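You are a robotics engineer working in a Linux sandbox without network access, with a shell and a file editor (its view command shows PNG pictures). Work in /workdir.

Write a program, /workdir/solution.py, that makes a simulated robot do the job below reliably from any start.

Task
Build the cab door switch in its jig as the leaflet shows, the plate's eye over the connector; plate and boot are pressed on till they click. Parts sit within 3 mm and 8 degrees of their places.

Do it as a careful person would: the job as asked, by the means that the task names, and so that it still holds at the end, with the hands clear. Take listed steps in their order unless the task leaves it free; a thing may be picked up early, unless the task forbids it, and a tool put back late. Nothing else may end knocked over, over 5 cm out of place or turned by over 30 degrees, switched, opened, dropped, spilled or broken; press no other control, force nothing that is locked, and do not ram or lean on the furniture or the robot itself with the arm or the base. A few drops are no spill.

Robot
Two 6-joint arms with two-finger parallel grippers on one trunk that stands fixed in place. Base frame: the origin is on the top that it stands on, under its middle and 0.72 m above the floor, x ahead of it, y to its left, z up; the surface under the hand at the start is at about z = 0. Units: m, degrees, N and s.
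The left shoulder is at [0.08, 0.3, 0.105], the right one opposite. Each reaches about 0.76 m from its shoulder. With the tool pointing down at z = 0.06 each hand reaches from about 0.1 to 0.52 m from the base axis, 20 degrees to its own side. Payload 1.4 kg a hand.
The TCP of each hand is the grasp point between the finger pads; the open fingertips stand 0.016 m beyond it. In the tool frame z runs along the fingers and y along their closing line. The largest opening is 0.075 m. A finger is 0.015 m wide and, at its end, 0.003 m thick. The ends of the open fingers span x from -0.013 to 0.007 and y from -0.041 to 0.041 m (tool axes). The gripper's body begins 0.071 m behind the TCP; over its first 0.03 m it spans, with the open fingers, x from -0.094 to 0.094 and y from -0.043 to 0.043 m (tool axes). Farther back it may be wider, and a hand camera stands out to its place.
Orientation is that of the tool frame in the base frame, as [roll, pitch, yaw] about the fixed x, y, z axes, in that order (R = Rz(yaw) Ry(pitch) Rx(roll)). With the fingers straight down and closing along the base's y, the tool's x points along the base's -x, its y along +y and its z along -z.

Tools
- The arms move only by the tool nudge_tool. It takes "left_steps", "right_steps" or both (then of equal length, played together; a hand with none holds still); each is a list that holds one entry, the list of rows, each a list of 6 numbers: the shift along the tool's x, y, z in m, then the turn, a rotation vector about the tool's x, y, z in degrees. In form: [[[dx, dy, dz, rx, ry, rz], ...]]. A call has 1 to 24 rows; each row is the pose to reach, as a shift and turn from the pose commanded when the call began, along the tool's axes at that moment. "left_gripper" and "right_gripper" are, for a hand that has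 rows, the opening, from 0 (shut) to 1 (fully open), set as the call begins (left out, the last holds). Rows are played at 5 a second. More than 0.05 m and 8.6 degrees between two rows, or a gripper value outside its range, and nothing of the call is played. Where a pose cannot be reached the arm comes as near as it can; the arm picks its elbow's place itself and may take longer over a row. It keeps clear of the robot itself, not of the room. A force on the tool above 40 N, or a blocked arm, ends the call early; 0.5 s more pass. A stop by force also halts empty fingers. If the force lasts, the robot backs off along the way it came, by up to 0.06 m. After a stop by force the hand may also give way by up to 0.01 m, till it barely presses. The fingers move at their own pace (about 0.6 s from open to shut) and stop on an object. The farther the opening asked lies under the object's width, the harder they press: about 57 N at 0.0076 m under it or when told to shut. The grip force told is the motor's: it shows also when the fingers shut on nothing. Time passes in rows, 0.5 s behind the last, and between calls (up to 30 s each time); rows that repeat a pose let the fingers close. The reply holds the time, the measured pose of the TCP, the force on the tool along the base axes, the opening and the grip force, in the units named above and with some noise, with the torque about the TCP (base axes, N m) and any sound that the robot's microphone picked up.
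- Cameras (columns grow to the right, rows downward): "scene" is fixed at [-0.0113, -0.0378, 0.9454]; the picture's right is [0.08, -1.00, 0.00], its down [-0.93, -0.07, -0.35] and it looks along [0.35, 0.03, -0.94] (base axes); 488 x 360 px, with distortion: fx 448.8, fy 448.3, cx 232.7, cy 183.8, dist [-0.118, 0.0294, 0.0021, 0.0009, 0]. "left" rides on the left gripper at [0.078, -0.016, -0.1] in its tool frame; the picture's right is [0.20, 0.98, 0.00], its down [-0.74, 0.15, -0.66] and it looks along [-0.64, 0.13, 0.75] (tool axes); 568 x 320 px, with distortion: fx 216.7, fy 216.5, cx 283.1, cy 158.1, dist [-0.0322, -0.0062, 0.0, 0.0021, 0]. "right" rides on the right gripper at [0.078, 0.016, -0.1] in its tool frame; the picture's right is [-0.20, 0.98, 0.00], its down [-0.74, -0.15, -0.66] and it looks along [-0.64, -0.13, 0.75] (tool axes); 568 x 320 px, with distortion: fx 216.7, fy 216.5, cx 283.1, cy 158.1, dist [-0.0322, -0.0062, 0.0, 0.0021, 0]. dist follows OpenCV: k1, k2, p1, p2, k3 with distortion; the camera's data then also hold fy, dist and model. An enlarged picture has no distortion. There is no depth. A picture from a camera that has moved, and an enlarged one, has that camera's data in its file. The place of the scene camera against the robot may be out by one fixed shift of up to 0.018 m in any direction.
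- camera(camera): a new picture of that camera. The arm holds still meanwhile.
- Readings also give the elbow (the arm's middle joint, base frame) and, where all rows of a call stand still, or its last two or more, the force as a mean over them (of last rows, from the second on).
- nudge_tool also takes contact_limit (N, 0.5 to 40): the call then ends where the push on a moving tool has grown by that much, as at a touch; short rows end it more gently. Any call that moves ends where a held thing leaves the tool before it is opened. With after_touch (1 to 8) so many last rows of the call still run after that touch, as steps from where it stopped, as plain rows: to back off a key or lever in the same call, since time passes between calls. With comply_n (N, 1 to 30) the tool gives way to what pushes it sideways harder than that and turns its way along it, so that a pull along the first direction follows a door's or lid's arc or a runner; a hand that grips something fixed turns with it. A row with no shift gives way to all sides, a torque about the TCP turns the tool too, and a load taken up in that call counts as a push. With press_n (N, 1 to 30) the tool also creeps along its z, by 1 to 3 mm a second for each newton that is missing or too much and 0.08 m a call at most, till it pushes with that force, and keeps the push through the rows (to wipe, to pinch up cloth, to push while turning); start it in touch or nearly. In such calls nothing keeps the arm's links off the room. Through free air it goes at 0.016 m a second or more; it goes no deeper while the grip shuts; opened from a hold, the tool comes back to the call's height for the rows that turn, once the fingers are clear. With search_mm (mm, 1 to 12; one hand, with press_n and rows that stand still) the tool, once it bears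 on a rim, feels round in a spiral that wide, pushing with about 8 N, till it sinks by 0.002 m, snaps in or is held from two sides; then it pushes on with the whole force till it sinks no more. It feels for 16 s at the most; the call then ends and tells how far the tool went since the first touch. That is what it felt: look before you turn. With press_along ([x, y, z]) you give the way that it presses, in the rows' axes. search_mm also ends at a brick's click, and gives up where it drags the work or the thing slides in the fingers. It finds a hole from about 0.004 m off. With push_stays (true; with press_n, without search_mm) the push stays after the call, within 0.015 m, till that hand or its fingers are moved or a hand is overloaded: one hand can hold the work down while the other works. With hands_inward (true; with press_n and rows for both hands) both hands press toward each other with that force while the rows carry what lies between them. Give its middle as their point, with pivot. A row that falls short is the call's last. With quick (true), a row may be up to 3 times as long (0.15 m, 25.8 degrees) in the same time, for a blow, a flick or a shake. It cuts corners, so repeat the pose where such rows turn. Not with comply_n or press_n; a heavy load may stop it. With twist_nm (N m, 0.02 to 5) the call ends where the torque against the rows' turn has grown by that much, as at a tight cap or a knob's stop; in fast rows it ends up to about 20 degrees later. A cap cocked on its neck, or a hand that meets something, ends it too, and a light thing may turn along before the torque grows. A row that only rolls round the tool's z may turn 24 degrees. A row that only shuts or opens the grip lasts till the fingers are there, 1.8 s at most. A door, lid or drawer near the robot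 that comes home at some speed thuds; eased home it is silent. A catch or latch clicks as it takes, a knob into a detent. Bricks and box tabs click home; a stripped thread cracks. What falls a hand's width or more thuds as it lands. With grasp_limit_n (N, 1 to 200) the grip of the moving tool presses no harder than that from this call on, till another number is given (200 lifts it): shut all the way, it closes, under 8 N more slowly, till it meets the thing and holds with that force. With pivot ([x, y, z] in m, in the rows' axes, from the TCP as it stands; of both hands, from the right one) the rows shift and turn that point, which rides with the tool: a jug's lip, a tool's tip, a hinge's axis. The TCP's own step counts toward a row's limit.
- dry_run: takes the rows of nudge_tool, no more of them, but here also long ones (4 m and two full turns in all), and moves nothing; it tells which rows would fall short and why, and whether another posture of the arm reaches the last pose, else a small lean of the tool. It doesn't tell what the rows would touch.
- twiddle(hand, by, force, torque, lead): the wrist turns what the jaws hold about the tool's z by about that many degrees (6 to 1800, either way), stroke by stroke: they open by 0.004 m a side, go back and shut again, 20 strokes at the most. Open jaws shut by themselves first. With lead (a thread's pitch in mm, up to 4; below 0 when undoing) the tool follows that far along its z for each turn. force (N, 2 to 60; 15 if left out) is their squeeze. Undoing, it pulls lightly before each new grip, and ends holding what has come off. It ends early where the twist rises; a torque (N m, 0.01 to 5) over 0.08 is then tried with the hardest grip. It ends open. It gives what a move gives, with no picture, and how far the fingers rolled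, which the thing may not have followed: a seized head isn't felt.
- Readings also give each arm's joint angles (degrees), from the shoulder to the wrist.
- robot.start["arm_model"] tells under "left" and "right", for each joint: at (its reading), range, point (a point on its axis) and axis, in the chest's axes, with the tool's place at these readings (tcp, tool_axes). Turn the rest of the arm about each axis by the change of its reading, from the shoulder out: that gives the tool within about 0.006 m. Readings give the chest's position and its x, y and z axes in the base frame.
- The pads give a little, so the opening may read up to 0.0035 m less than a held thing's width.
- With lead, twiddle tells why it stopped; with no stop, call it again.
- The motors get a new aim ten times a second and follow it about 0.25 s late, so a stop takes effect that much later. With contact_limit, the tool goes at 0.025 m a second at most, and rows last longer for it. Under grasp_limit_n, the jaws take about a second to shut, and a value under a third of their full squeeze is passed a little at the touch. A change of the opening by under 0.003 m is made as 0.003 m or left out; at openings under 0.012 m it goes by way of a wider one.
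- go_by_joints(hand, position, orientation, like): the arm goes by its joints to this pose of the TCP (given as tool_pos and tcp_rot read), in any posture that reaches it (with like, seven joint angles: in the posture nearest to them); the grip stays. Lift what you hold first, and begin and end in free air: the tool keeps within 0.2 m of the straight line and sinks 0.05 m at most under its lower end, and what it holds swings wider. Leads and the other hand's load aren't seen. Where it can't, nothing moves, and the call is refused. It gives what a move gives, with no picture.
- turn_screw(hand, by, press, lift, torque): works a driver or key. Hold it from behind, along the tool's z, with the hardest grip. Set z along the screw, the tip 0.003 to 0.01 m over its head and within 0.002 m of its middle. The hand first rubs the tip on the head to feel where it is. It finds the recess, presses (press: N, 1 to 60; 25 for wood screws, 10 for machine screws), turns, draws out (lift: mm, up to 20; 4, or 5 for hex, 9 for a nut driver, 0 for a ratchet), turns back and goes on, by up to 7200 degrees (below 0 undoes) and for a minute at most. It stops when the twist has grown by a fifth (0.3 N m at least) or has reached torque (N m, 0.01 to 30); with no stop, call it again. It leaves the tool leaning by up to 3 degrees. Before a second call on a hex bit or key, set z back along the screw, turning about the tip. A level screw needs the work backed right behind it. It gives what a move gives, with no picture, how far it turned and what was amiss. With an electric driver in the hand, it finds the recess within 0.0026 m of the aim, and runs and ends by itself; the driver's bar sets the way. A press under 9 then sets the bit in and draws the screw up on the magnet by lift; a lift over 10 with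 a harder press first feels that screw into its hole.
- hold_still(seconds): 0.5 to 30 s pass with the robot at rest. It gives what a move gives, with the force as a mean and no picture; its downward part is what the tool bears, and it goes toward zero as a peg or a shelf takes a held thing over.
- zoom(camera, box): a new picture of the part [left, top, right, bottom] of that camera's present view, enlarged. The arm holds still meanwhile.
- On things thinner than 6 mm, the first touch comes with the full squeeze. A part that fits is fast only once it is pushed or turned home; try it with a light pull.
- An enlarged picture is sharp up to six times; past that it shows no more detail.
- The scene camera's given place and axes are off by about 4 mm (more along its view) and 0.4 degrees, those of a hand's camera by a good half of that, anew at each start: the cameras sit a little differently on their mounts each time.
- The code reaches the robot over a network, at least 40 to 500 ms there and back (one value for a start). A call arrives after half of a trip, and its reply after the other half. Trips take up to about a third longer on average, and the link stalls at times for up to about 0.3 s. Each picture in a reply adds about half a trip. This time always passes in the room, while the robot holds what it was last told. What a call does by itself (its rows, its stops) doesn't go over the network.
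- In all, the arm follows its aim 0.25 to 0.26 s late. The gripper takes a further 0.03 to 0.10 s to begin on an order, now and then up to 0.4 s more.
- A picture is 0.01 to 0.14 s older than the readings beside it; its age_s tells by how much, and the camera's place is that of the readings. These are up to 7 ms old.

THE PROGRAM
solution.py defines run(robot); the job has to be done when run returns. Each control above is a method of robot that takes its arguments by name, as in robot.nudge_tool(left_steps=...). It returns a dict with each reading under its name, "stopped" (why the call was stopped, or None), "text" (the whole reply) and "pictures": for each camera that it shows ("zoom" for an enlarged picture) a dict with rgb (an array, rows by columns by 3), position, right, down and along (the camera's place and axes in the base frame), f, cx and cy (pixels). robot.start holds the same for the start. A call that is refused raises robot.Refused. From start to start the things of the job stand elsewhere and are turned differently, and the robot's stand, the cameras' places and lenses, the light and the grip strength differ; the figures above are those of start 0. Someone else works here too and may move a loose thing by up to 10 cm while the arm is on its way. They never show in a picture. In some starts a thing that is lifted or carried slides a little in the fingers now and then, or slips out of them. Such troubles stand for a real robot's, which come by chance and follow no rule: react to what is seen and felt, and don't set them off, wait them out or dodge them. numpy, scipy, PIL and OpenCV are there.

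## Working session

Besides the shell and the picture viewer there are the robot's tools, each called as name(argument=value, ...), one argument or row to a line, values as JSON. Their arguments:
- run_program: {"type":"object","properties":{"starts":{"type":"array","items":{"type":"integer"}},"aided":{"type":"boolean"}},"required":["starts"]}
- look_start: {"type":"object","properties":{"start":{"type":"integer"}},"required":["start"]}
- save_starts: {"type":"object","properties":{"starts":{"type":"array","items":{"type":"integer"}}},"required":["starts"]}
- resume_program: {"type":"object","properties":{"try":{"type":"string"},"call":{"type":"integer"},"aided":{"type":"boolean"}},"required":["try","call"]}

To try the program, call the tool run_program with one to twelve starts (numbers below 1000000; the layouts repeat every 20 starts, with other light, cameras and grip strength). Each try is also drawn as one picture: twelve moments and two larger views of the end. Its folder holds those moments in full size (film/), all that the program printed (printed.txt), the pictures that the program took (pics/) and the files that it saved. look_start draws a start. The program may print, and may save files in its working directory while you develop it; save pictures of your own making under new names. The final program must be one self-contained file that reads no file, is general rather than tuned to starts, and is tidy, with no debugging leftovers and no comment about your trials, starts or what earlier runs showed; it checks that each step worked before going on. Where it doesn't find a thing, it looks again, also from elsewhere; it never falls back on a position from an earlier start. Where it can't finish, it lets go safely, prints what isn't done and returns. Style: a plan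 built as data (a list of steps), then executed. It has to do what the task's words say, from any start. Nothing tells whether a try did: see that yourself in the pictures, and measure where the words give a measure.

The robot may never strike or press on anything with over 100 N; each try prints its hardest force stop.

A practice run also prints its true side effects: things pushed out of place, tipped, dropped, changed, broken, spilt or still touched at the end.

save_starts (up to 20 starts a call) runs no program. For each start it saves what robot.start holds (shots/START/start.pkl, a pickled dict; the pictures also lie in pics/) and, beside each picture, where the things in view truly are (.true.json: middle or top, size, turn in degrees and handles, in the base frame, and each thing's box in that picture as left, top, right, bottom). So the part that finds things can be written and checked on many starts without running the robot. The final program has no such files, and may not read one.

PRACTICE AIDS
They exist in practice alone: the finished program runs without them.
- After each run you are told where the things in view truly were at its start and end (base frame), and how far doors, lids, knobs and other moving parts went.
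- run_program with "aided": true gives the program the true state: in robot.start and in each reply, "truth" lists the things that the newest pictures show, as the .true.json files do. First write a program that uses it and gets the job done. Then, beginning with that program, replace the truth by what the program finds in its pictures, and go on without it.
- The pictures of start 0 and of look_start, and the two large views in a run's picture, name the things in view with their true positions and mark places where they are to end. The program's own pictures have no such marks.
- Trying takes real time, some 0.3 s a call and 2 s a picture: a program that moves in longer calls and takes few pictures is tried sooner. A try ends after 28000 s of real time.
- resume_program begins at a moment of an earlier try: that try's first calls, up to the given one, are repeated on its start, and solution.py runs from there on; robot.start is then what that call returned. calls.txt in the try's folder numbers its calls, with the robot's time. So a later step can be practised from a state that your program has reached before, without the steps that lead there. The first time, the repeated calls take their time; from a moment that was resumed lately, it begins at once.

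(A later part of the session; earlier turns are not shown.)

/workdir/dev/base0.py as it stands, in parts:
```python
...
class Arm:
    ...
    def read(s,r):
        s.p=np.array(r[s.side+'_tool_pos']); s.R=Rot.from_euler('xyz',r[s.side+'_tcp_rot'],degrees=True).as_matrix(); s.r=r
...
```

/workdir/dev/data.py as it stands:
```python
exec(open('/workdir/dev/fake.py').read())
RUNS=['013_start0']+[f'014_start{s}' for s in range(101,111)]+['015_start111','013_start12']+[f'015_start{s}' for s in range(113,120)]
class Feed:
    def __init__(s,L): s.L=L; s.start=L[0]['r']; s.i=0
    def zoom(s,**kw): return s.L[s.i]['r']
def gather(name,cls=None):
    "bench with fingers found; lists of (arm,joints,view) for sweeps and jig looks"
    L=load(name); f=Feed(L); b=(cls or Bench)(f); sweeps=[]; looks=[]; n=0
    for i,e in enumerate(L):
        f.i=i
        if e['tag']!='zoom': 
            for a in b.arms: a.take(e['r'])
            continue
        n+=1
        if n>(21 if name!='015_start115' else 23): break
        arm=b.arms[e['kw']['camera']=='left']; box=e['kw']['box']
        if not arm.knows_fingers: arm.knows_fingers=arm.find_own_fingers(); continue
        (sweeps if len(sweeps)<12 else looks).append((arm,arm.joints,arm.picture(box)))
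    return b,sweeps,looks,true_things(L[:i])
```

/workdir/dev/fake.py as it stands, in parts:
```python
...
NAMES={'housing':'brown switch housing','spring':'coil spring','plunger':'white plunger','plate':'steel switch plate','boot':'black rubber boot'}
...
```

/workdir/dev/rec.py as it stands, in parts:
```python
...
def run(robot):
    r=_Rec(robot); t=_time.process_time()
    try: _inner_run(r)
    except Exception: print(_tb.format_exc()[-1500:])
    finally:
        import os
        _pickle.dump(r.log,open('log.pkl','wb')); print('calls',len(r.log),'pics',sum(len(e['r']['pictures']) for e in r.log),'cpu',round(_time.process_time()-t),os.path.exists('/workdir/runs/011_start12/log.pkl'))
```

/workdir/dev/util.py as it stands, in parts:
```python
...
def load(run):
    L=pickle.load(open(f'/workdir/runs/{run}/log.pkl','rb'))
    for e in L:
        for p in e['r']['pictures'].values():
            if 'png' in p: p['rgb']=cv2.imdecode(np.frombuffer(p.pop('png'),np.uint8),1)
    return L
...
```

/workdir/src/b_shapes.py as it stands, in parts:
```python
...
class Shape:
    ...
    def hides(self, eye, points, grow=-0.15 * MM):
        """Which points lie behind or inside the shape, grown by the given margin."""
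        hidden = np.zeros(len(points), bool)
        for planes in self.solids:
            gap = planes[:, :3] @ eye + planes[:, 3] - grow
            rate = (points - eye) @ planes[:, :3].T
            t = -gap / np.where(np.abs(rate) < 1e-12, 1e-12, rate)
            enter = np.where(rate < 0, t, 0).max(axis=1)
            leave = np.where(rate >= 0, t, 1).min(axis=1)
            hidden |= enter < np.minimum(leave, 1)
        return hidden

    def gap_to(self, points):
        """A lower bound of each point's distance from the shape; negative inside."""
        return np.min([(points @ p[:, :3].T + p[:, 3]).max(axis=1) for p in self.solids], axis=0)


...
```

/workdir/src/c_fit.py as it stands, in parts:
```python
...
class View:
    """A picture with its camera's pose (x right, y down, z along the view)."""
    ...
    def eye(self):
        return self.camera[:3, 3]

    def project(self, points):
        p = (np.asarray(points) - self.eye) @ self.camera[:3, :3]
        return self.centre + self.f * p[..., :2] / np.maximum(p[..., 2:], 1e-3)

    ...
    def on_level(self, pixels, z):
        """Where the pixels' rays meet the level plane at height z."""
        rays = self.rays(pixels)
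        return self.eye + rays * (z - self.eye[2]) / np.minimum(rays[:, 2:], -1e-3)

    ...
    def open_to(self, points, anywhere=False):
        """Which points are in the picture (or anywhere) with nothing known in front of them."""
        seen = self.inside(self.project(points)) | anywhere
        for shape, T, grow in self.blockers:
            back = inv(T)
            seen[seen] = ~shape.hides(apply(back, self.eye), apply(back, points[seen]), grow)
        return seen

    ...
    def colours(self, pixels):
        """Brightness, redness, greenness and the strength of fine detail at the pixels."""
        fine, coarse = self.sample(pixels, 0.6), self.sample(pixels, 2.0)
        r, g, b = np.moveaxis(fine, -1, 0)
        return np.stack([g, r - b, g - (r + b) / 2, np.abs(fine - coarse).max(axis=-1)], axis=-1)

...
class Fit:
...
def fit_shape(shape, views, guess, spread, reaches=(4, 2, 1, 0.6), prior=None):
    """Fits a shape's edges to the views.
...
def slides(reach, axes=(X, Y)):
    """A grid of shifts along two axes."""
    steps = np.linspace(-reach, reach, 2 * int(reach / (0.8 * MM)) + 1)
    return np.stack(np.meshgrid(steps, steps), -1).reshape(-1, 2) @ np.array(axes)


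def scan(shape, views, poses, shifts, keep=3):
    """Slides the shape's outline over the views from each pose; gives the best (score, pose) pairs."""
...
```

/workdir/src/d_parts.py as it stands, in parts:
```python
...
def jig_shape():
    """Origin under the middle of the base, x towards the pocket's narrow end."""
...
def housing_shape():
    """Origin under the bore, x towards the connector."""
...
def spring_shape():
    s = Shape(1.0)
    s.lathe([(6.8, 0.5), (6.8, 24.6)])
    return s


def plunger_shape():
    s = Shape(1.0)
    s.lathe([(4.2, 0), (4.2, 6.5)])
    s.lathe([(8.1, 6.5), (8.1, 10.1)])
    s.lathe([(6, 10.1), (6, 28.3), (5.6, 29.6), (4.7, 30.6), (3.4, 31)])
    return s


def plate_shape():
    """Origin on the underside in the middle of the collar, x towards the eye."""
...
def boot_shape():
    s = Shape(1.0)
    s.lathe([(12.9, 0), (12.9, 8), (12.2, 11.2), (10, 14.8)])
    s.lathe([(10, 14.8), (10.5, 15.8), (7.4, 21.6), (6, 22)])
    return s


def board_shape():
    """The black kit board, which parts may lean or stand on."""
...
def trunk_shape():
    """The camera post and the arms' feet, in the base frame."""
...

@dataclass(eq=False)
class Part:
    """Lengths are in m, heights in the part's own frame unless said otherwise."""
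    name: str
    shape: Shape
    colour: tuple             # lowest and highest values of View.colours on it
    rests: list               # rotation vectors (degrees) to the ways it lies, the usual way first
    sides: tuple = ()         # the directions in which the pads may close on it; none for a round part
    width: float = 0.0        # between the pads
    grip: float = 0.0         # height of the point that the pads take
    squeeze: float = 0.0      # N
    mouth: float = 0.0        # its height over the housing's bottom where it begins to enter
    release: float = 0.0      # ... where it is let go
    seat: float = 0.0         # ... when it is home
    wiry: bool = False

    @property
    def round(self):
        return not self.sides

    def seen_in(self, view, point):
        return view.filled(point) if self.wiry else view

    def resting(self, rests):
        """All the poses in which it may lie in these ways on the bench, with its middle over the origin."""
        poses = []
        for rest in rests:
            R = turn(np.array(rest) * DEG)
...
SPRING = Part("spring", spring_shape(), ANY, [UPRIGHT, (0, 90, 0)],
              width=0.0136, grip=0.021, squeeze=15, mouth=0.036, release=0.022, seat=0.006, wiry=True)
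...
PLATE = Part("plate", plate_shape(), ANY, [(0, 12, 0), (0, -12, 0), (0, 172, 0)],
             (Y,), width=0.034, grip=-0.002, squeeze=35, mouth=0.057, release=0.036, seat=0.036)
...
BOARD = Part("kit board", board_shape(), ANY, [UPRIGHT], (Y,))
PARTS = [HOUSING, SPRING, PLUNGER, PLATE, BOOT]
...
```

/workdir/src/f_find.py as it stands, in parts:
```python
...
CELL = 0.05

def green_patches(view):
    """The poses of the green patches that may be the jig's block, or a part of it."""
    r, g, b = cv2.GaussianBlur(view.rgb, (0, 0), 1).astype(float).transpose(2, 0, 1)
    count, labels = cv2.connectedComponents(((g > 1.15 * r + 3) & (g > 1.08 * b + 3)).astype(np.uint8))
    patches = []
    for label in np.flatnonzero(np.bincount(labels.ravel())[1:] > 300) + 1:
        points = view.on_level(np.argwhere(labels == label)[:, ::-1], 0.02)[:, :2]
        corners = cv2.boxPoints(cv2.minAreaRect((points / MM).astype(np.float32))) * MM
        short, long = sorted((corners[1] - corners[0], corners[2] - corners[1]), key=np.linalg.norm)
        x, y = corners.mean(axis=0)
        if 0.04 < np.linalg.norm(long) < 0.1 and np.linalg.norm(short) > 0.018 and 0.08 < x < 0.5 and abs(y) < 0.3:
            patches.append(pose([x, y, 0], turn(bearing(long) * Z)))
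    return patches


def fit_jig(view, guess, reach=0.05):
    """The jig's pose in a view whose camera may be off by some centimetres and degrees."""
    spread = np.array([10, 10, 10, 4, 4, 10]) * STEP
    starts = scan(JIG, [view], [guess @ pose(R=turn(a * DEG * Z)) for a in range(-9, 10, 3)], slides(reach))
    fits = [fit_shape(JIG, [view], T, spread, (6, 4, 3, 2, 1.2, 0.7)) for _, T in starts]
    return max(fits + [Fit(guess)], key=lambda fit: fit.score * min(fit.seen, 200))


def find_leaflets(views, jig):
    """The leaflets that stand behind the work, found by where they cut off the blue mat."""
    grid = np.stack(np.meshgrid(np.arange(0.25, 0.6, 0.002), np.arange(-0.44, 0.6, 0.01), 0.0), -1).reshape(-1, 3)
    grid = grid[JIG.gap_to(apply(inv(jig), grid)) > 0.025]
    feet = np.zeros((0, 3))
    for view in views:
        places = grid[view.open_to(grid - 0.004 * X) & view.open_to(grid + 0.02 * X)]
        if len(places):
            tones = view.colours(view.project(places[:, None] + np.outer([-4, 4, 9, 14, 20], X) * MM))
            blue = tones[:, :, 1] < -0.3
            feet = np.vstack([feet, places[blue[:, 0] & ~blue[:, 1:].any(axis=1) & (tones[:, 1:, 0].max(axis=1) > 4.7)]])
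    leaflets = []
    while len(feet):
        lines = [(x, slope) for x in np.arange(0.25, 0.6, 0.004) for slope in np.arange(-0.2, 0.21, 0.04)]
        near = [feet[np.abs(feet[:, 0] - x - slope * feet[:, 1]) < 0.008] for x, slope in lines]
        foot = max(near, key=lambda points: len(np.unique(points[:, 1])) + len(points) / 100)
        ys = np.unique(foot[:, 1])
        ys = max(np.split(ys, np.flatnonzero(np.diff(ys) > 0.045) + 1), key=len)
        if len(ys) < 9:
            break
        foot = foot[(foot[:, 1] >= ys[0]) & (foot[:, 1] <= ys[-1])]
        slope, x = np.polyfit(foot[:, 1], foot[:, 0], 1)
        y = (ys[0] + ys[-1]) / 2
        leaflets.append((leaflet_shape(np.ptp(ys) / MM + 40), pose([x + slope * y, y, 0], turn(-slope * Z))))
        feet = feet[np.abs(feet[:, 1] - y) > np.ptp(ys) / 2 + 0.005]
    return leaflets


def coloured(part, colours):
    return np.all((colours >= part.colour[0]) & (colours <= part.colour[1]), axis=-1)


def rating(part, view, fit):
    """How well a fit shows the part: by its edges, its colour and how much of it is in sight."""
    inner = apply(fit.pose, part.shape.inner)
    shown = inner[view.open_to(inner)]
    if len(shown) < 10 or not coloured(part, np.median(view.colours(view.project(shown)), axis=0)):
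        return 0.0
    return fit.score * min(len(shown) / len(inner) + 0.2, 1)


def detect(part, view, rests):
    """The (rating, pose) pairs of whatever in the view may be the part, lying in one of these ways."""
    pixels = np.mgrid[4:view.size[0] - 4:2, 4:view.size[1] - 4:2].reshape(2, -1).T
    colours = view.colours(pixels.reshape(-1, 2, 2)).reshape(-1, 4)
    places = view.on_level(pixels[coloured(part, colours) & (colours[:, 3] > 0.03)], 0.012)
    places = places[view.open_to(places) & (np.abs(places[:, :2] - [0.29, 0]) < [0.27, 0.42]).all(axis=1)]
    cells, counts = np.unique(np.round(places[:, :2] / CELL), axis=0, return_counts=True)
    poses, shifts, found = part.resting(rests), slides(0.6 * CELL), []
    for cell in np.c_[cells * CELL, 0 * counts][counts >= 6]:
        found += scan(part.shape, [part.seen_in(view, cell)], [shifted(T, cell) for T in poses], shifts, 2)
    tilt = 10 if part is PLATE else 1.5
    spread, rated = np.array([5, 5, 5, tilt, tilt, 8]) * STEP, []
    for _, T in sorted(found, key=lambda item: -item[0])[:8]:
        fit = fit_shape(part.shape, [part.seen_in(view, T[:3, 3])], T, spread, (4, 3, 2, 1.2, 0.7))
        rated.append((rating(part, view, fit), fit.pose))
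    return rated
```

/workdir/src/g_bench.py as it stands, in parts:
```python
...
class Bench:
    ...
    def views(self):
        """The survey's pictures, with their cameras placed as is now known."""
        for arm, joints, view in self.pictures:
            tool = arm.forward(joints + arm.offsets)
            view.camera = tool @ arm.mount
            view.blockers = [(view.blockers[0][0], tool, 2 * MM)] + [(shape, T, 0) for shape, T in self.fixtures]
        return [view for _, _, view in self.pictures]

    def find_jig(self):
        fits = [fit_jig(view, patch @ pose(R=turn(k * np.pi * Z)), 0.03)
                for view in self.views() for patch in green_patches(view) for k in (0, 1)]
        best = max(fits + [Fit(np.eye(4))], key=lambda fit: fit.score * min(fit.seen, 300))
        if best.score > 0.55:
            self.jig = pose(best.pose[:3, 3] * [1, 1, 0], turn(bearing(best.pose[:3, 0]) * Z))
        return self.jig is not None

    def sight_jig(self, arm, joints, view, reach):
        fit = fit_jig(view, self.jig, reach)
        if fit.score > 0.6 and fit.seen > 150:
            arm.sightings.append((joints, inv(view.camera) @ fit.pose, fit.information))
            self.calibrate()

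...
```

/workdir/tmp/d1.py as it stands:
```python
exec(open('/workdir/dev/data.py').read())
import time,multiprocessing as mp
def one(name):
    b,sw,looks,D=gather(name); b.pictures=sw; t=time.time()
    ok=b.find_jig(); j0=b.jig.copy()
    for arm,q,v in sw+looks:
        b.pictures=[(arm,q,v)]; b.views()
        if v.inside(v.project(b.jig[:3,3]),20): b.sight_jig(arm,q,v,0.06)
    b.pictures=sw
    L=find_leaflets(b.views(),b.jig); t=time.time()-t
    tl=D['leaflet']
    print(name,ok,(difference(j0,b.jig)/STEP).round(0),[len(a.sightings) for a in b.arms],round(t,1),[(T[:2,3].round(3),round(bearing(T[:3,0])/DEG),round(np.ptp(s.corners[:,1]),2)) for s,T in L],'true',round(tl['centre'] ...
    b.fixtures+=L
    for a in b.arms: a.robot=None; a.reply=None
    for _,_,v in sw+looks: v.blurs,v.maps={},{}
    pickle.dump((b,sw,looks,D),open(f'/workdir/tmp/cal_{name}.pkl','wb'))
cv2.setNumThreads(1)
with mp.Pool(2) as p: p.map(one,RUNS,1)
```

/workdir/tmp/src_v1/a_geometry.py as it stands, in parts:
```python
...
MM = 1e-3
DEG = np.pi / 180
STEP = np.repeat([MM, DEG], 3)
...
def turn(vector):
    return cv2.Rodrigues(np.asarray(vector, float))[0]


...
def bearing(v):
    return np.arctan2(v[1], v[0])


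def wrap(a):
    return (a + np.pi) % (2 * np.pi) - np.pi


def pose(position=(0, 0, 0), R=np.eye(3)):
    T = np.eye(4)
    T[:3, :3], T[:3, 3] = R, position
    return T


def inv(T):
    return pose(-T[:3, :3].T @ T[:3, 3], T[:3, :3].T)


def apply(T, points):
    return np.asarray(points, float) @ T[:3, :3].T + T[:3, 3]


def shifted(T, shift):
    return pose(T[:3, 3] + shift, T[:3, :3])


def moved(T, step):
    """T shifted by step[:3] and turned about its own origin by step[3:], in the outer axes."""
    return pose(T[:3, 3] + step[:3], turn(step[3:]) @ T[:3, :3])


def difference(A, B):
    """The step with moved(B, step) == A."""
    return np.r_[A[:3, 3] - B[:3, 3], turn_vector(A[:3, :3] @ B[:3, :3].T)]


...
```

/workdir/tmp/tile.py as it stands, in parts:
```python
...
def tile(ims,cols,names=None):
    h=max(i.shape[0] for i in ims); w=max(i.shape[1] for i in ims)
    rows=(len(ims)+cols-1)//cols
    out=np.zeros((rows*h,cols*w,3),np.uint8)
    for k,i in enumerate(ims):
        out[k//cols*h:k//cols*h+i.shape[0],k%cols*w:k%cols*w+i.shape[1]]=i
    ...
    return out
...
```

```bash
cd /workdir && cat > tmp/d2.py <<'E'
exec(open('/workdir/dev/data.py').read())
import time,multiprocessing as mp
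NAMES['kit board']='small kit board'
def one(name):
    b,sw,looks,D=pickle.load(open(f'/workdir/tmp/cal_{name}.pkl','rb')); b.pictures=sw+looks; V=b.views(); out=[]; ts=[]
    for part in PARTS+[BOARD]:
        t0=time.time(); t=D[NAMES[part.name]]
        rests=part.rests[:2] if part is PLATE or part is SPRING else part.rests[:1]
        for k,v in enumerate(V[:12]):
            for r,T in detect(part,v,rests):
                inner=apply(T,part.shape.inner); sh=inner[v.open_to(inner)]
                if len(sh)<10: continue
                c=np.median(v.colours(v.project(sh)),axis=0); mid=apply(T,part.shape.middle)
                out.append(dict(run=name,part=part.name,k=k,r=r,T=T,c=c,err=mid-t['centre'],mid=mid,vis=len(sh)/len(inner),yaw=wrap(bearing(T[:3,0])-t['yaw']*DEG)/DEG))
        ts.append(round(time.time()-t0,1))
    print(name,ts,flush=True)
    return out
cv2.setNumThreads(1)
with mp.Pool(2) as p: R=sum(p.map(one,RUNS,1),[])
pickle.dump(R,open('tmp/det.pkl','wb'))
E
export OMP_NUM_THREADS=1 OPENBLAS_NUM_THREADS=1; time python3 tmp/d2.py
cat > tmp/d3.py <<'E'
import pickle,numpy as np
np.set_printoptions(suppress=True,linewidth=200,precision=2)
R=pickle.load(open('tmp/det.pkl','rb'))
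for part in ['housing','spring','plunger','plate','boot','kit board']:
    P=[e for e in R if e['part']==part]; tr=lambda e:np.linalg.norm(e['err'][:2])<0.025
    runs=sorted({e['run'] for e in P})
    best=[max([e for e in P if e['run']==r and tr(e)],key=lambda e:e['r'],default=None) for r in runs]
    fal=[max([e for e in P if e['run']==r and not tr(e)],key=lambda e:e['r'],default=None) for r in runs]
    print(part); print(' true ',np.array([e['r'] if e else 0 for e in best])); print(' false',np.array([e['r'] if e else 0 for e in fal]))
    C=np.array([e['c'] for e in P if tr(e) and e['r']>0.85*max(0.6,best[runs.index(e['run'])]['r'])]); print(' colour',len(C),np.percentile(C,[0,5,50,95,100],axis=0).T.round(2).tolist())
E
python3 tmp/d3.py
```

```text
014_start101 [25.5, 8.1, 1.7, 74.9, 2.1, 55.1]
013_start0 [19.1, 7.6, 1.9, 82.9, 2.2, 58.9]
014_start102 [21.3, 8.4, 1.7, 69.7, 1.8, 52.1]
014_start103 [25.4, 8.7, 1.9, 86.9, 2.1, 77.0]
014_start105 [23.8, 8.5, 2.7, 73.6, 1.7, 55.1]
014_start106 [23.6, 7.6, 1.5, 74.5, 1.6, 58.2]
Still running in the background as job /tmp/bash_jobs.1000/d6ddc5086630 (pid 3541).
```

```bash
cd /workdir && kill -- -$(cat /tmp/bash_jobs.1000/d6ddc5086630/pid); cat > tmp/p1.py <<'E'
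exec(open('/workdir/dev/data.py').read())
import cProfile,pstats
cv2.setNumThreads(1)
b,sw,looks,D=pickle.load(open(f'/workdir/tmp/cal_014_start101.pkl','rb')); b.pictures=sw; V=b.views()
cProfile.run('[detect(PLATE,v,PLATE.rests[:1]) for v in V[2:5]]','tmp/prof')
pstats.Stats('tmp/prof').sort_stats('cumtime').print_stats(14)
E
export OMP_NUM_THREADS=1 OPENBLAS_NUM_THREADS=1; python3 tmp/p1.py | cut -c1-150
```

```text
Sat Dec 26 14:33:57 2026    tmp/prof

         1497229 function calls in 9.206 seconds

   Ordered by: cumulative time
   List reduced from 264 to 14 due to restriction <14>

   ncalls  tottime  percall  cumtime  percall filename:lineno(function)
        1    0.000    0.000    9.206    9.206 {built-in method builtins.exec}
        1    0.000    0.000    9.205    9.205 <string>:1(<module>)
        3    0.005    0.002    9.205    3.068 /workdir/src/f_find.py:72(detect)
       50    1.982    0.040    8.681    0.174 /workdir/src/c_fit.py:186(scan)
     2428    0.141    0.000    5.351    0.002 /workdir/src/c_fit.py:93(edges_of)
     9793    1.909    0.000    3.763    0.000 /workdir/src/b_shapes.py:86(hides)
     2455    0.090    0.000    3.032    0.001 /workdir/src/c_fit.py:39(open_to)
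   126956    2.971    0.000    2.971    0.000 {method 'reduce' of 'numpy.ufunc' objects}
     7290    0.008    0.000    1.040    0.000 {method 'sum' of 'numpy.ndarray' objects}
    53413    0.028    0.000    0.976    0.000 {method 'min' of 'numpy.ndarray' objects}
    46398    0.026    0.000    0.947    0.000 {method 'max' of 'numpy.ndarray' objects}
```

```bash
cd /workdir && python3 - <<'E'
p='src/b_shapes.py'; s=open(p).read()
i=s.index('        hidden = np.zeros(len(points), bool)'); j=s.index('    def gap_to')
s=s[:i]+'''        hidden, rays = np.zeros(len(points), bool), (points - eye).T
        for planes in self.solids:
            gap = (planes[:, :3] @ eye + planes[:, 3] - grow)[:, None]
            rate = planes[:, :3] @ rays
            if ((gap > 0) & (gap + rate > 0)).all(axis=1).any():
                continue
            t = -gap / np.where(np.abs(rate) < 1e-12, 1e-12, rate)
            hidden |= np.where(rate < 0, t, 0).max(axis=0) < np.minimum(np.where(rate >= 0, t, 1).min(axis=0), 1)
        return hidden

'''+s[j:]
s=s.replace("np.min([(points @ p[:, :3].T + p[:, 3]).max(axis=1) for p in self.solids], axis=0)","np.min([(p[:, :3] @ points.T + p[:, 3:]).max(axis=0) for p in self.solids], axis=0)")
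open(p,'w').write(s)
p='src/f_find.py'; s=open(p).read()
i=s.index('def detect(')
s=s[:i]+'''def busy_cells(part, view):
    """The middles of the squares of bench in which the view shows corners or curves near the part's colour."""
    corners = sum(cv2.cornerMinEigenVal(channel, 7) for channel in cv2.split(cv2.GaussianBlur(view.tone, (0, 0), 1)))
    pixels = np.argwhere(corners[4:-4:2, 4:-4:2] > 2e-4)[:20000, ::-1] * 2 + 4
    if len(pixels) == 0:
        return []
    places = view.on_level(pixels[coloured(part, view.colours(pixels))], 0.012)
    places = places[view.open_to(places) & (np.abs(places[:, :2] - [0.29, 0]) < [0.27, 0.42]).all(axis=1)]
    cells, counts = np.unique(np.round(places[:, :2] / CELL), axis=0, return_counts=True)
    return np.c_[cells * CELL, 0 * counts][counts >= 5]


def detect(part, view, rests):
    """The (rating, pose) pairs of whatever in the view may be the part, lying in one of these ways."""
    poses, shifts, found = part.resting(rests), slides(0.6 * CELL), []
    blockers = view.blockers
    for cell in busy_cells(part, view):
        view.blockers = [(shape, T, grow) for shape, T, grow in blockers
                         if shape.hides(*np.split(apply(inv(T), [view.eye, cell]).ravel(), 2)[:1], apply(inv(T), [cell]), 0.04)]
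        found += scan(part.shape, [part.seen_in(view, cell)], [shifted(T, cell) for T in poses], shifts, 2)
    view.blockers = blockers
    tilt = 10 if part is PLATE else 1.5
    spread, rated = np.array([5, 5, 5, tilt, tilt, 8]) * STEP, []
    for _, T in sorted(found, key=lambda item: -item[0])[:6]:
        fit = fit_shape(part.shape, [part.seen_in(view, T[:3, 3])], T, spread, (4, 3, 2, 1.2, 0.7))
        rated.append((rating(part, view, fit), fit.pose))
    return rated
'''
s=s.replace('''    blockers = view.blockers
    for cell in busy_cells(part, view):
        view.blockers = [(shape, T, grow) for shape, T, grow in blockers
                         if shape.hides(*np.split(apply(inv(T), [view.eye, cell]).ravel(), 2)[:1], apply(inv(T), [cell]), 0.04)]
''','''    for cell in busy_cells(part, view):
''').replace("    view.blockers = blockers\n","")
open(p,'w').write(s)
E
cat > tmp/v4.py <<'E'
exec(open('/workdir/dev/data.py').read())
NAMES['kit board']='small kit board'
C={}
for name in RUNS:
    b,sw,looks,D=pickle.load(open(f'/workdir/tmp/cal_{name}.pkl','rb')); b.pictures=sw; V=b.views()
    for part in PARTS+[BOARD]:
        t=D[NAMES[part.name]]; R=turn((t['yaw']+(90 if part is BOARD else 0))*DEG*Z)@turn(t['tilt']*DEG*Y); T=pose(t['centre'],R)@pose(-part.shape.middle)
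        for v in V:
            if v.open_to(apply(T,part.shape.inner)).mean()<0.9: continue
            s=part.seen_in(v,T[:3,3])
            fs=[fit_shape(part.shape,[s],T0,np.array([5,5,5,5,5,8])*STEP,(4,3,2,1.2,0.7)) for _,T0 in scan(part.shape,[s],[moved(T,np.r_[0,0,0,0,0,a*DEG]) for a in (-4,0,4)],slides(0.025))]
            if not fs: continue
            f=max(fs,key=lambda f:f.score); P=apply(f.pose,part.shape.inner); P=P[v.open_to(P)]
            if len(P)<10: continue
            corners = sum(cv2.cornerMinEigenVal(channel, 7) for channel in cv2.split(cv2.GaussianBlur(v.tone, (0, 0), 1)))
            m=np.zeros(corners.shape,np.uint8); cv2.fillConvexPoly(m,cv2.convexHull(v.project(apply(f.pose,part.shape.corners)).astype(np.int32)),1)
            C.setdefault(part.name,[]).append((f.score,*np.median(v.colours(v.project(P)),axis=0),np.sort(corners[m>0])[-60]*1e4,int(name.split('start')[1])))
for n,c in C.items():
    c=np.array(c); print(n,len(c)); g=c[c[:,0]>0.5]
    for k,nm in enumerate(['score','bright','red','green','detail','corner']): print('  ',nm,np.percentile((g if k else c)[:,k],[0,5,25,50,75,95,100]).round(2))
    print('   best per run',np.array([c[c[:,-1]==r,0].max() for r in np.unique(c[:,-1])]).round(2))
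E
export OMP_NUM_THREADS=1 OPENBLAS_NUM_THREADS=1; time python3 tmp/v4.py; python3 tmp/p1.py | cut -c1-150 | head -14
```

```text
housing 25
   score [0.62 0.66 0.71 0.76 0.8  0.84 0.86]
   bright [4.09 4.22 4.39 4.44 4.61 4.71 4.76]
   red [0.47 0.5  0.58 0.67 0.73 0.79 0.81]
   green [-0.05 -0.04 -0.02 -0.01 -0.    0.01  0.02]
   detail [0.01 0.02 0.03 0.03 0.04 0.05 0.06]
   corner [ 210.83  218.59  282.84  354.04  499.23  956.18 1578.08]
   best per run [0.74 0.81 0.66 0.77 0.76 0.72 0.82 0.69 0.76 0.68 0.86 0.68 0.84 0.8  0.78 0.84 0.62 0.75 0.83 0.76]
spring 39
   score [0.34 0.57 0.77 0.84 0.94 1.   1.  ]
   bright [4.4  4.76 5.   5.08 5.13 5.22 5.26]
   red [-0.3  -0.2  -0.04  0.02  0.07  0.11  0.16]
   green [-0.02 -0.02  0.01  0.02  0.02  0.04  0.05]
   detail [0.04 0.04 0.05 0.07 0.09 0.13 0.14]
   corner [ 84.96 125.81 202.59 259.93 332.58 636.75 720.6 ]
   best per run [0.76 0.91 0.68 1.   1.   0.79 0.99 0.42 0.8  1.   0.58 0.92 0.8  0.96 0.85 0.78 0.98 0.98 0.81 0.87]
plunger 35
   score [0.41 0.75 0.83 0.84 0.87 0.93 0.95]
   bright [4.87 4.98 5.12 5.19 5.37 5.56 5.59]
   red [0.01 0.03 0.05 0.09 0.11 0.18 0.19]
   green [0.02 0.02 0.03 0.03 0.04 0.05 0.06]
   detail [0.01 0.01 0.01 0.02 0.03 0.03 0.04]
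   corner [ 25.12  41.95  68.43  92.04 127.97 294.48 524.85]
   best per run [0.9  0.84 0.85 0.86 0.41 0.89 0.87 0.91 0.84 0.75 0.8  0.91 0.95 0.85 0.92 0.84 0.88 0.84 0.84]
plate 25
   score [0.4  0.52 0.7  0.76 0.84 0.9  0.95]
   bright [4.62 4.71 5.06 5.21 5.45 5.53 5.61]
   red [-0.    0.    0.09  0.16  0.23  0.29  0.34]
   green [-0.    0.    0.02  0.04  0.06  0.08  0.08]
   detail [0.   0.02 0.02 0.03 0.04 0.06 0.1 ]
   corner [ 489.23  545.46  821.95 1174.67 1466.95 2498.8  3052.19]
   best per run [0.87 0.87 0.8  0.72 0.95 0.91 0.4  0.67 0.49 0.77 0.84 0.7  0.82 0.72 0.75 0.65 0.88 0.9  0.81]
boot 33
   score [0.76 0.77 0.82 0.85 0.89 0.96 0.98]
   bright [3.8  3.88 3.99 4.04 4.11 4.2  4.25]
   red [-0.1  -0.07 -0.04 -0.02  0.    0.04  0.13]
   green [-0.03 -0.01 -0.    0.    0.01  0.02  0.03]
   detail [0.03 0.03 0.04 0.04 0.05 0.06 0.07]
   corner [189.77 206.04 338.01 464.61 547.27 671.52 705.21]
   best per run [0.96 0.92 0.82 0.82 0.79 0.91 0.89 0.84 0.88 0.85 0.85 0.76 0.86 0.76 0.98 0.93 0.81 0.87 0.89 0.82]
kit board 25
   score [0.58 0.67 0.75 0.8  0.85 0.88 0.89]
   bright [4.13 4.16 4.27 4.43 4.49 4.61 4.72]
   red [0.   0.01 0.04 0.09 0.11 0.15 0.22]
   green [-0.03  0.    0.    0.01  0.01  0.02  0.03]
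   detail [0.01 0.01 0.01 0.01 0.01 0.02 0.03]
   corner [ 179.75  194.43  721.27  795.52 1106.46 1561.94 2104.13]
   best per run [0.75 0.74 0.65 0.87 0.87 0.85 0.86 0.75 0.58 0.84 0.8  0.82 0.87 0.73 0.89 0.84 0.77 0.88 0.85 0.78]
Sat Dec 26 14:34:53 2026    tmp/prof

         1498898 function calls in 6.336 seconds

   Ordered by: cumulative time
   List reduced from 268 to 14 due to restriction <14>

   ncalls  tottime  percall  cumtime  percall filename:lineno(function)
        1    0.000    0.000    6.336    6.336 {built-in method builtins.exec}
        1    0.000    0.000    6.336    6.336 <string>:1(<module>)
        3    0.003    0.001    6.336    2.112 /workdir/src/f_find.py:84(detect)
       50    1.794    0.036    6.054    0.121 /workdir/src/c_fit.py:186(scan)
     2397    0.123    0.000    2.937    0.001 /workdir/src/c_fit.py:93(edges_of)
     9651    1.242    0.000    1.544    0.000 /workdir/src/b_shapes.py:86(hides)
real	0m15.177s
user	0m11.424s
sys	0m3.306s
```

```bash
cd /workdir && python3 - <<'E'
p='src/d_parts.py'; s=open(p).read()
i=s.index('ANY = ')
s=s[:i]+'''BROWN = ((3.6, 0.38, -0.14, 0), (5.2, 1.4, 0.1, 1))
WIRE = ((4.1, -0.6, -0.08, 0.028), (6, 0.35, 0.12, 1))
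WHITE = ((4.7, -0.14, -0.05, 0), (6, 0.36, 0.12, 0.07))
STEEL = ((4.3, -0.25, -0.06, 0), (6, 0.48, 0.14, 1))
BLACK = ((0, -0.25, -0.08, 0), (4.45, 0.28, 0.08, 1))
SLATE = ((3.7, -0.12, -0.07, 0), (4.85, 0.33, 0.07, 0.05))
UPRIGHT = (0, 0, 0)
HOUSING = Part("housing", housing_shape(), BROWN, [UPRIGHT, (90, 0, 0), (-90, 0, 0), (0, -90, 0), (180, 0, 0)],
               (X, Y), width=0.028, grip=0.028, squeeze=35, mouth=0.013, release=0.0, seat=0.0)
SPRING = Part("spring", spring_shape(), WIRE, [UPRIGHT, (0, 90, 0)],
              width=0.0136, grip=0.021, squeeze=15, mouth=0.036, release=0.022, seat=0.006, wiry=True)
PLUNGER = Part("plunger", plunger_shape(), WHITE, [UPRIGHT, (0, 97, 0)],
               width=0.012, grip=0.024, squeeze=15, mouth=0.036, release=0.026, seat=0.0245)
PLATE = Part("plate", plate_shape(), STEEL, [(0, 12, 0), (0, -12, 0), (0, 172, 0)],
             (Y,), width=0.034, grip=-0.002, squeeze=35, mouth=0.057, release=0.036, seat=0.036)
BOOT = Part("boot", boot_shape(), BLACK, [UPRIGHT, (0, 104, 0)],
            width=0.026, grip=0.009, squeeze=5, mouth=0.057, release=0.038, seat=0.038)
BOARD = Part("kit board", board_shape(), SLATE, [UPRIGHT], (Y,))
PARTS = [HOUSING, SPRING, PLUNGER, PLATE, BOOT]
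JIG, TRUNK = jig_shape(), trunk_shape()
POCKET = pose([-0.0054, 0, 0.012])
'''
open(p,'w').write(s)
E
sed -i 's/> 2e-4)/> 1.5e-3)/' src/f_find.py
cat > tmp/v5.py <<'E'
exec(open('/workdir/dev/data.py').read())
for name in RUNS[:6]:
    b,sw,looks,D=pickle.load(open(f'/workdir/tmp/cal_{name}.pkl','rb')); b.pictures=sw; V=b.views()
    print(name,[[len(busy_cells(p,v)) for v in V] for p in PARTS+[BOARD]])
ims=[]
for v in V:
    corners = sum(cv2.cornerMinEigenVal(channel, 7) for channel in cv2.split(cv2.GaussianBlur(v.tone, (0, 0), 1)))
    im=v.rgb[:,:,::-1].copy(); im[corners>1.5e-3]=(0,0,255); im[corners>5e-3]=(0,255,255)
    for c in busy_cells(PLATE,v): cv2.circle(im,tuple(v.project(c).astype(int)),6,(255,0,255),-1)
    ims.append(cv2.resize(im,None,fx=.7,fy=.7,interpolation=cv2.INTER_AREA))
cv2.imwrite('tmp/a.png',tile(ims,3))
E
python3 tmp/v5.py
```

```text
013_start0 [[0, 0, 0, 0, 0, 2, 0, 0, 2, 2, 2, 0], [10, 17, 5, 18, 8, 12, 0, 6, 8, 9, 17, 5], [3, 7, 3, 10, 4, 9, 0, 2, 2, 3, 9, 4], [6, 12, 5, 18, 8, 13, 0, 6, 7, 9, 11, 5], [5, 12, 3, 14, 6, 7, 0, 4, 6, 6, 10, 2], [5, 9, 5, 9, 6, 4, 0, 3, 1, 6, 3, 2]]
014_start101 [[1, 1, 0, 2, 0, 4, 0, 0, 0, 0, 3, 0], [7, 21, 6, 17, 1, 14, 2, 5, 8, 1, 13, 4], [3, 11, 3, 9, 1, 9, 0, 3, 4, 1, 7, 2], [6, 20, 6, 15, 1, 14, 1, 5, 5, 1, 11, 4], [4, 14, 3, 10, 1, 12, 1, 3, 6, 0, 9, 3], [3, 13, 4, 7, 1, 10, 1, 4, 4, 0, 5, 3]]
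014_start102 [[1, 0, 3, 0, 0, 0, 0, 0, 0, 0, 0, 0], [13, 17, 10, 18, 6, 15, 5, 8, 7, 7, 12, 7], [10, 14, 8, 13, 4, 8, 1, 5, 4, 4, 8, 4], [13, 17, 10, 18, 6, 14, 3, 6, 6, 6, 11, 7], [1, 1, 5, 6, 4, 5, 1, 3, 1, 3, 4, 1], [6, 1, 5, 6, 5, 6, 0, 4, 0, 4, 1, 0]]
014_start103 [[0, 0, 0, 0, 1, 0, 0, 4, 0, 4, 0, 0], [13, 24, 6, 24, 9, 19, 6, 9, 11, 7, 15, 10], [9, 15, 3, 13, 9, 8, 3, 5, 7, 6, 8, 6], [13, 21, 4, 16, 9, 16, 4, 9, 8, 7, 14, 10], [8, 18, 5, 16, 3, 14, 1, 2, 4, 1, 11, 7], [8, 10, 3, 11, 4, 11, 0, 4, 1, 3, 7, 7]]
014_start104 [[0, 0, 0, 0, 0, 0, 0, 2, 0, 4, 0, 0], [11, 24, 5, 18, 3, 15, 6, 9, 14, 12, 17, 8], [7, 16, 3, 8, 2, 6, 4, 4, 9, 9, 10, 3], [11, 20, 5, 15, 3, 12, 5, 7, 11, 10, 14, 7], [7, 17, 3, 15, 1, 12, 2, 7, 11, 9, 11, 7], [6, 12, 2, 6, 3, 6, 4, 6, 7, 9, 6, 6]]
014_start105 [[0, 0, 0, 0, 0, 0, 0, 0, 3, 0, 2, 0], [13, 20, 11, 12, 8, 15, 6, 11, 17, 11, 19, 9], [12, 12, 8, 9, 5, 9, 2, 5, 9, 10, 10, 6], [13, 19, 10, 12, 7, 15, 5, 9, 16, 11, 20, 9], [3, 6, 2, 1, 3, 8, 3, 5, 10, 6, 15, 6], [7, 7, 4, 5, 3, 6, 1, 5, 3, 4, 7, 4]]
```

View /workdir/tmp/a.png

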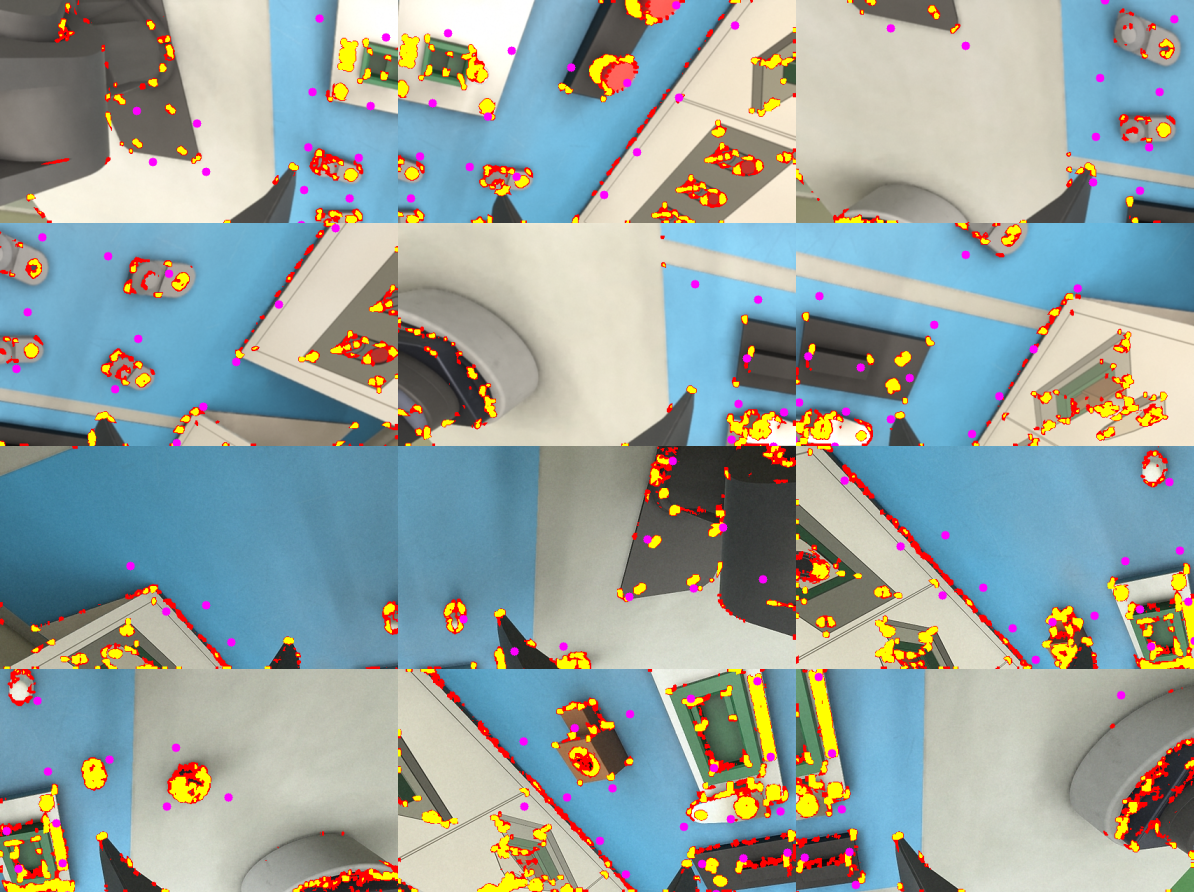

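```bash
cd /workdir && python3 - <<'E'
p='src/d_parts.py'; s=open(p).read()
i=s.index('BROWN = ')
s=s[:i]+'''BROWN = Look((3.6, 0.38, -0.14, 0), (5.2, 1.4, 0.1, 1), 0.004)
WIRE = Look((4.1, -0.6, -0.08, 0.028), (6, 0.35, 0.12, 1), 0.003)
WHITE = Look((4.7, -0.14, -0.05, 0), (6, 0.36, 0.12, 0.07), 0.0005)
STEEL = Look((4.3, -0.25, -0.06, 0), (6, 0.48, 0.14, 1), 0.02)
BLACK = Look((0, -0.25, -0.08, 0), (4.45, 0.28, 0.08, 1), 0.005)
SLATE = Look((3.3, -0.3, -0.07, 0), (4.8, 0.33, 0.07, 1))
GREEN = Look((0, -0.5, 0.13, 0), (6, 0.25, 1, 1))

UPRIGHT = (0, 0, 0)
HOUSING = Part("housing", housing_shape(), BROWN, [UPRIGHT, (90, 0, 0), (-90, 0, 0), (0, -90, 0), (180, 0, 0)],
               (X, Y), width=0.028, grip=0.028, squeeze=35, mouth=0.013, release=0.0, seat=0.0)
SPRING = Part("spring", spring_shape(), WIRE, [UPRIGHT, (0, 90, 0)],
              (), width=0.0136, grip=0.021, squeeze=15, mouth=0.036, release=0.022, seat=0.006)
PLUNGER = Part("plunger", plunger_shape(), WHITE, [UPRIGHT, (0, 97, 0)],
               (), width=0.012, grip=0.024, squeeze=15, mouth=0.036, release=0.026, seat=0.0245)
PLATE = Part("plate", plate_shape(), STEEL, [(0, 12, 0), (0, -12, 0), (0, 172, 0)],
             (Y,), width=0.034, grip=-0.002, squeeze=35, mouth=0.057, release=0.036, seat=0.036)
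BOOT = Part("boot", boot_shape(), BLACK, [UPRIGHT, (0, 104, 0)],
            (), width=0.026, grip=0.009, squeeze=5, mouth=0.057, release=0.038, seat=0.038)
PARTS = [HOUSING, SPRING, PLUNGER, PLATE, BOOT]
JIG, BOARD, TRUNK = jig_shape(), board_shape(), trunk_shape()
POCKET = pose([-0.0054, 0, 0.012])
'''
i=s.index('@dataclass(eq=False)'); j=s.index('    @property\n    def round')
s=s[:i]+'''@dataclass
class Look:
    """The range of View.colours on a thing, and the least contrast of its corners."""
    low: tuple
    high: tuple
    contrast: float = 0.0

    def holds(self, colours):
        return np.all((colours >= self.low) & (colours <= self.high), axis=-1)


@dataclass(eq=False)
class Part:
    """Lengths are in m, heights in the part's own frame unless said otherwise."""
    name: str
    shape: Shape
    look: Look
    rests: list       # rotation vectors (degrees) to the ways it lies, the usual way first
    sides: tuple      # the directions in which the pads may close on it; none for a round part
    width: float      # between the pads
    grip: float       # height of the point that the pads take
    squeeze: float    # N
    mouth: float      # its height over the housing's bottom where it begins to enter
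    release: float    # ... where it is let go
    seat: float       # ... when it is home

'''+s[j:]
s=s.replace("if self.wiry else view","if self.look is WIRE else view")
open(p,'w').write(s)

p='src/f_find.py'; s=open(p).read()
i=s.index('def green_patches'); j=s.index('def find_leaflets')
s=s[:i]+'''def on_bench(places):
    return (np.abs(places[..., :2] - [0.29, 0]) < [0.27, 0.42]).all(axis=-1)


def patches(view, look, shortest, longest):
    """The poses of the oblong patches of a colour, each facing both ways."""
    pixels = np.mgrid[:view.size[1]:3, :view.size[0]:3][::-1].transpose(1, 2, 0)
    places = view.on_level(pixels.reshape(-1, 2), 0.015)
    mask = look.holds(view.colours(pixels)) & view.open_to(places).reshape(pixels.shape[:2])
    labels = cv2.connectedComponents(mask.astype(np.uint8))[1].ravel()
    found = []
    for label in np.flatnonzero(np.bincount(labels)[1:] > 35) + 1:
        corners = cv2.boxPoints(cv2.minAreaRect((places[labels == label, :2] / MM).astype(np.float32))) * MM
        short, long = sorted((corners[1] - corners[0], corners[2] - corners[1]), key=np.linalg.norm)
        middle = np.r_[corners.mean(axis=0), 0]
        if shortest < np.linalg.norm(long) < longest and np.linalg.norm(short) > 0.018 and on_bench(middle):
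            found += [pose(middle, turn(bearing(way * long) * Z)) for way in (1, -1)]
    return found


def fit_fixture(shape, view, guess, reach):
    """A large thing's pose in a view whose camera may be off by some centimetres and degrees."""
    spread = np.array([10, 10, 10, 4, 4, 10]) * STEP
    starts = scan(shape, [view], [guess @ pose(R=turn(a * DEG * Z)) for a in range(-9, 10, 3)], slides(reach))
    fits = [fit_shape(shape, [view], T, spread, (6, 4, 3, 2, 1.2, 0.7)) for _, T in starts]
    return max(fits + [Fit(guess)], key=lambda fit: fit.score * min(fit.seen, 200))


def find_fixture(shape, views, look, shortest, longest):
    """The pose of a large thing that stands level on the bench, or None."""
    fits = [fit_fixture(shape, view, T, 0.03) for view in views for T in patches(view, look, shortest, longest)]
    best = max(fits + [Fit(np.eye(4))], key=lambda fit: fit.score * min(fit.seen, 300))
    if best.score > 0.55 and best.seen > 120:
        return pose(best.pose[:3, 3] * [1, 1, 0], turn(bearing(best.pose[:3, 0]) * Z))
    return None


'''+s[j:]
i=s.index('def coloured'); j=s.index('def rating')
s=s[:i]+s[j:]
s=s.replace("not coloured(part, np.median(view.colours(view.project(shown)), axis=0))","not part.look.holds(np.median(view.colours(view.project(shown)), axis=0))")
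s=s.replace("> 1.5e-3)","> part.look.contrast)").replace("pixels[coloured(part, view.colours(pixels))]","pixels[part.look.holds(view.colours(pixels))]")
s=s.replace("(np.abs(places[:, :2] - [0.29, 0]) < [0.27, 0.42]).all(axis=1)","on_bench(places)")
open(p,'w').write(s)
p='src/g_bench.py'; s=open(p).read()
i=s.index('    def find_jig'); j=s.index('    def sight_jig')
s=s[:i]+s[j:]
s=s.replace("fit_jig(view, self.jig, reach)","fit_fixture(JIG, view, self.jig, reach)")
open(p,'w').write(s)
s=open('tmp/d1.py').read()
s=s.replace("ok=b.find_jig();","b.jig=find_fixture(JIG,b.views(),GREEN,0.04,0.1); ok=1;")
s=s.replace("    tl=D['leaflet']\n","    b.fixtures+=L; t1=time.time(); K=find_fixture(BOARD,b.views(),SLATE,0.06,0.16); tk=D['small kit board']\n    print(name,(difference(j0,b.jig)/STEP).round(0),round(t,1),'board',None if K is None else ((K[:2,3]-tk['centre'][:2])*1000).round(0),None if K is None else round(bearing(K[:3,0])/DEG-tk['yaw']-90),round(time.time()-t1,1))\n    b.board=K\n")
i=s.index("    print(name,ok"); j=s.index("    for a in b.arms: a.robot")
s=s[:i]+s[j:]
open('tmp/d1.py','w').write(s)
E
sed -i 's/PARTS+\[BOARD\]/PARTS/' tmp/d2.py; sed -i "s/,'kit board'\]/]/" tmp/d3.py
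export OMP_NUM_THREADS=1 OPENBLAS_NUM_THREADS=1; time python3 tmp/d1.py; time python3 tmp/d2.py; python3 tmp/d3.py
```

```text
Still running in the background as job /tmp/bash_jobs.1000/b2e3fac21e93 (pid 3750).sed: can't read tmp/d3.py: No such file or directory
```

```bash
cd /workdir && cat > tmp/d3.py <<'E'
import pickle,numpy as np
np.set_printoptions(suppress=True,linewidth=200,precision=2)
R=pickle.load(open('tmp/det.pkl','rb'))
runs=sorted({e['run'] for e in R},key=lambda r:int(r.split('start')[1])%20)
for part in ['housing','spring','plunger','plate','boot']:
    P=[e for e in R if e['part']==part]; tr=lambda e:np.linalg.norm(e['err'][:2])<0.03
    best=[max([e for e in P if e['run']==r and tr(e)],key=lambda e:e['r'],default=None) for r in runs]
    fal=[max([e for e in P if e['run']==r and not tr(e)],key=lambda e:e['r'],default=None) for r in runs]
    print(part); print(' true ',np.array([e['r'] if e else 0 for e in best])); print(' false',np.array([e['r'] if e else 0 for e in fal]))
    print(' err  ',np.array([np.linalg.norm(e['err'][:2])*1000 if e else 0 for e in best]).round(0))
    if part in('housing','plate'): print(' yaw  ',np.array([e['yaw'] if e else 0 for e in best]).round(0))
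    else: print(' tilt ',np.array([np.degrees(np.arccos(e['T'][2,2])) if e else 0 for e in best]).round(0))
E
cat /tmp/bash_jobs.1000/b2e3fac21e93/stdout
```

```text
(no output)
```

```bash
cd /workdir && ps aux | grep python | head; cat /tmp/bash_jobs.1000/b2e3fac21e93/stderr; cat tmp/d1.py
```

```text
agent     3801  3.7  0.0   4320   360 ?        S    14:51   0:00 grep python
sed: can't read tmp/d3.py: No such file or directory
exec(open('/workdir/dev/data.py').read())
import time,multiprocessing as mp
def one(name):
    b,sw,looks,D=gather(name); b.pictures=sw; t=time.time()
    b.jig=find_fixture(JIG,b.views(),GREEN,0.04,0.1); ok=1; j0=b.jig.copy()
    for arm,q,v in sw+looks:
        b.pictures=[(arm,q,v)]; b.views()
        if v.inside(v.project(b.jig[:3,3]),20): b.sight_jig(arm,q,v,0.06)
    b.pictures=sw
    L=find_leaflets(b.views(),b.jig); t=time.time()-t
    b.fixtures+=L; t1=time.time(); K=find_fixture(BOARD,b.views(),SLATE,0.06,0.16); tk=D['small kit board']
    print(name,(difference(j0,b.jig)/STEP).round(0),round(t,1),'board',None if K is None else ((K[:2,3]-tk['centre'][:2])*1000).round(0),None if K is None else round(bearing(K[:3,0])/DEG-tk['yaw']-90),round(time.time()-t1,1))
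    b.board=K
    for a in b.arms: a.robot=None; a.reply=None
    for _,_,v in sw+looks: v.blurs,v.maps={},{}
    pickle.dump((b,sw,looks,D),open(f'/workdir/tmp/cal_{name}.pkl','wb'))
cv2.setNumThreads(1)
with mp.Pool(2) as p: p.map(one,RUNS,1)
```

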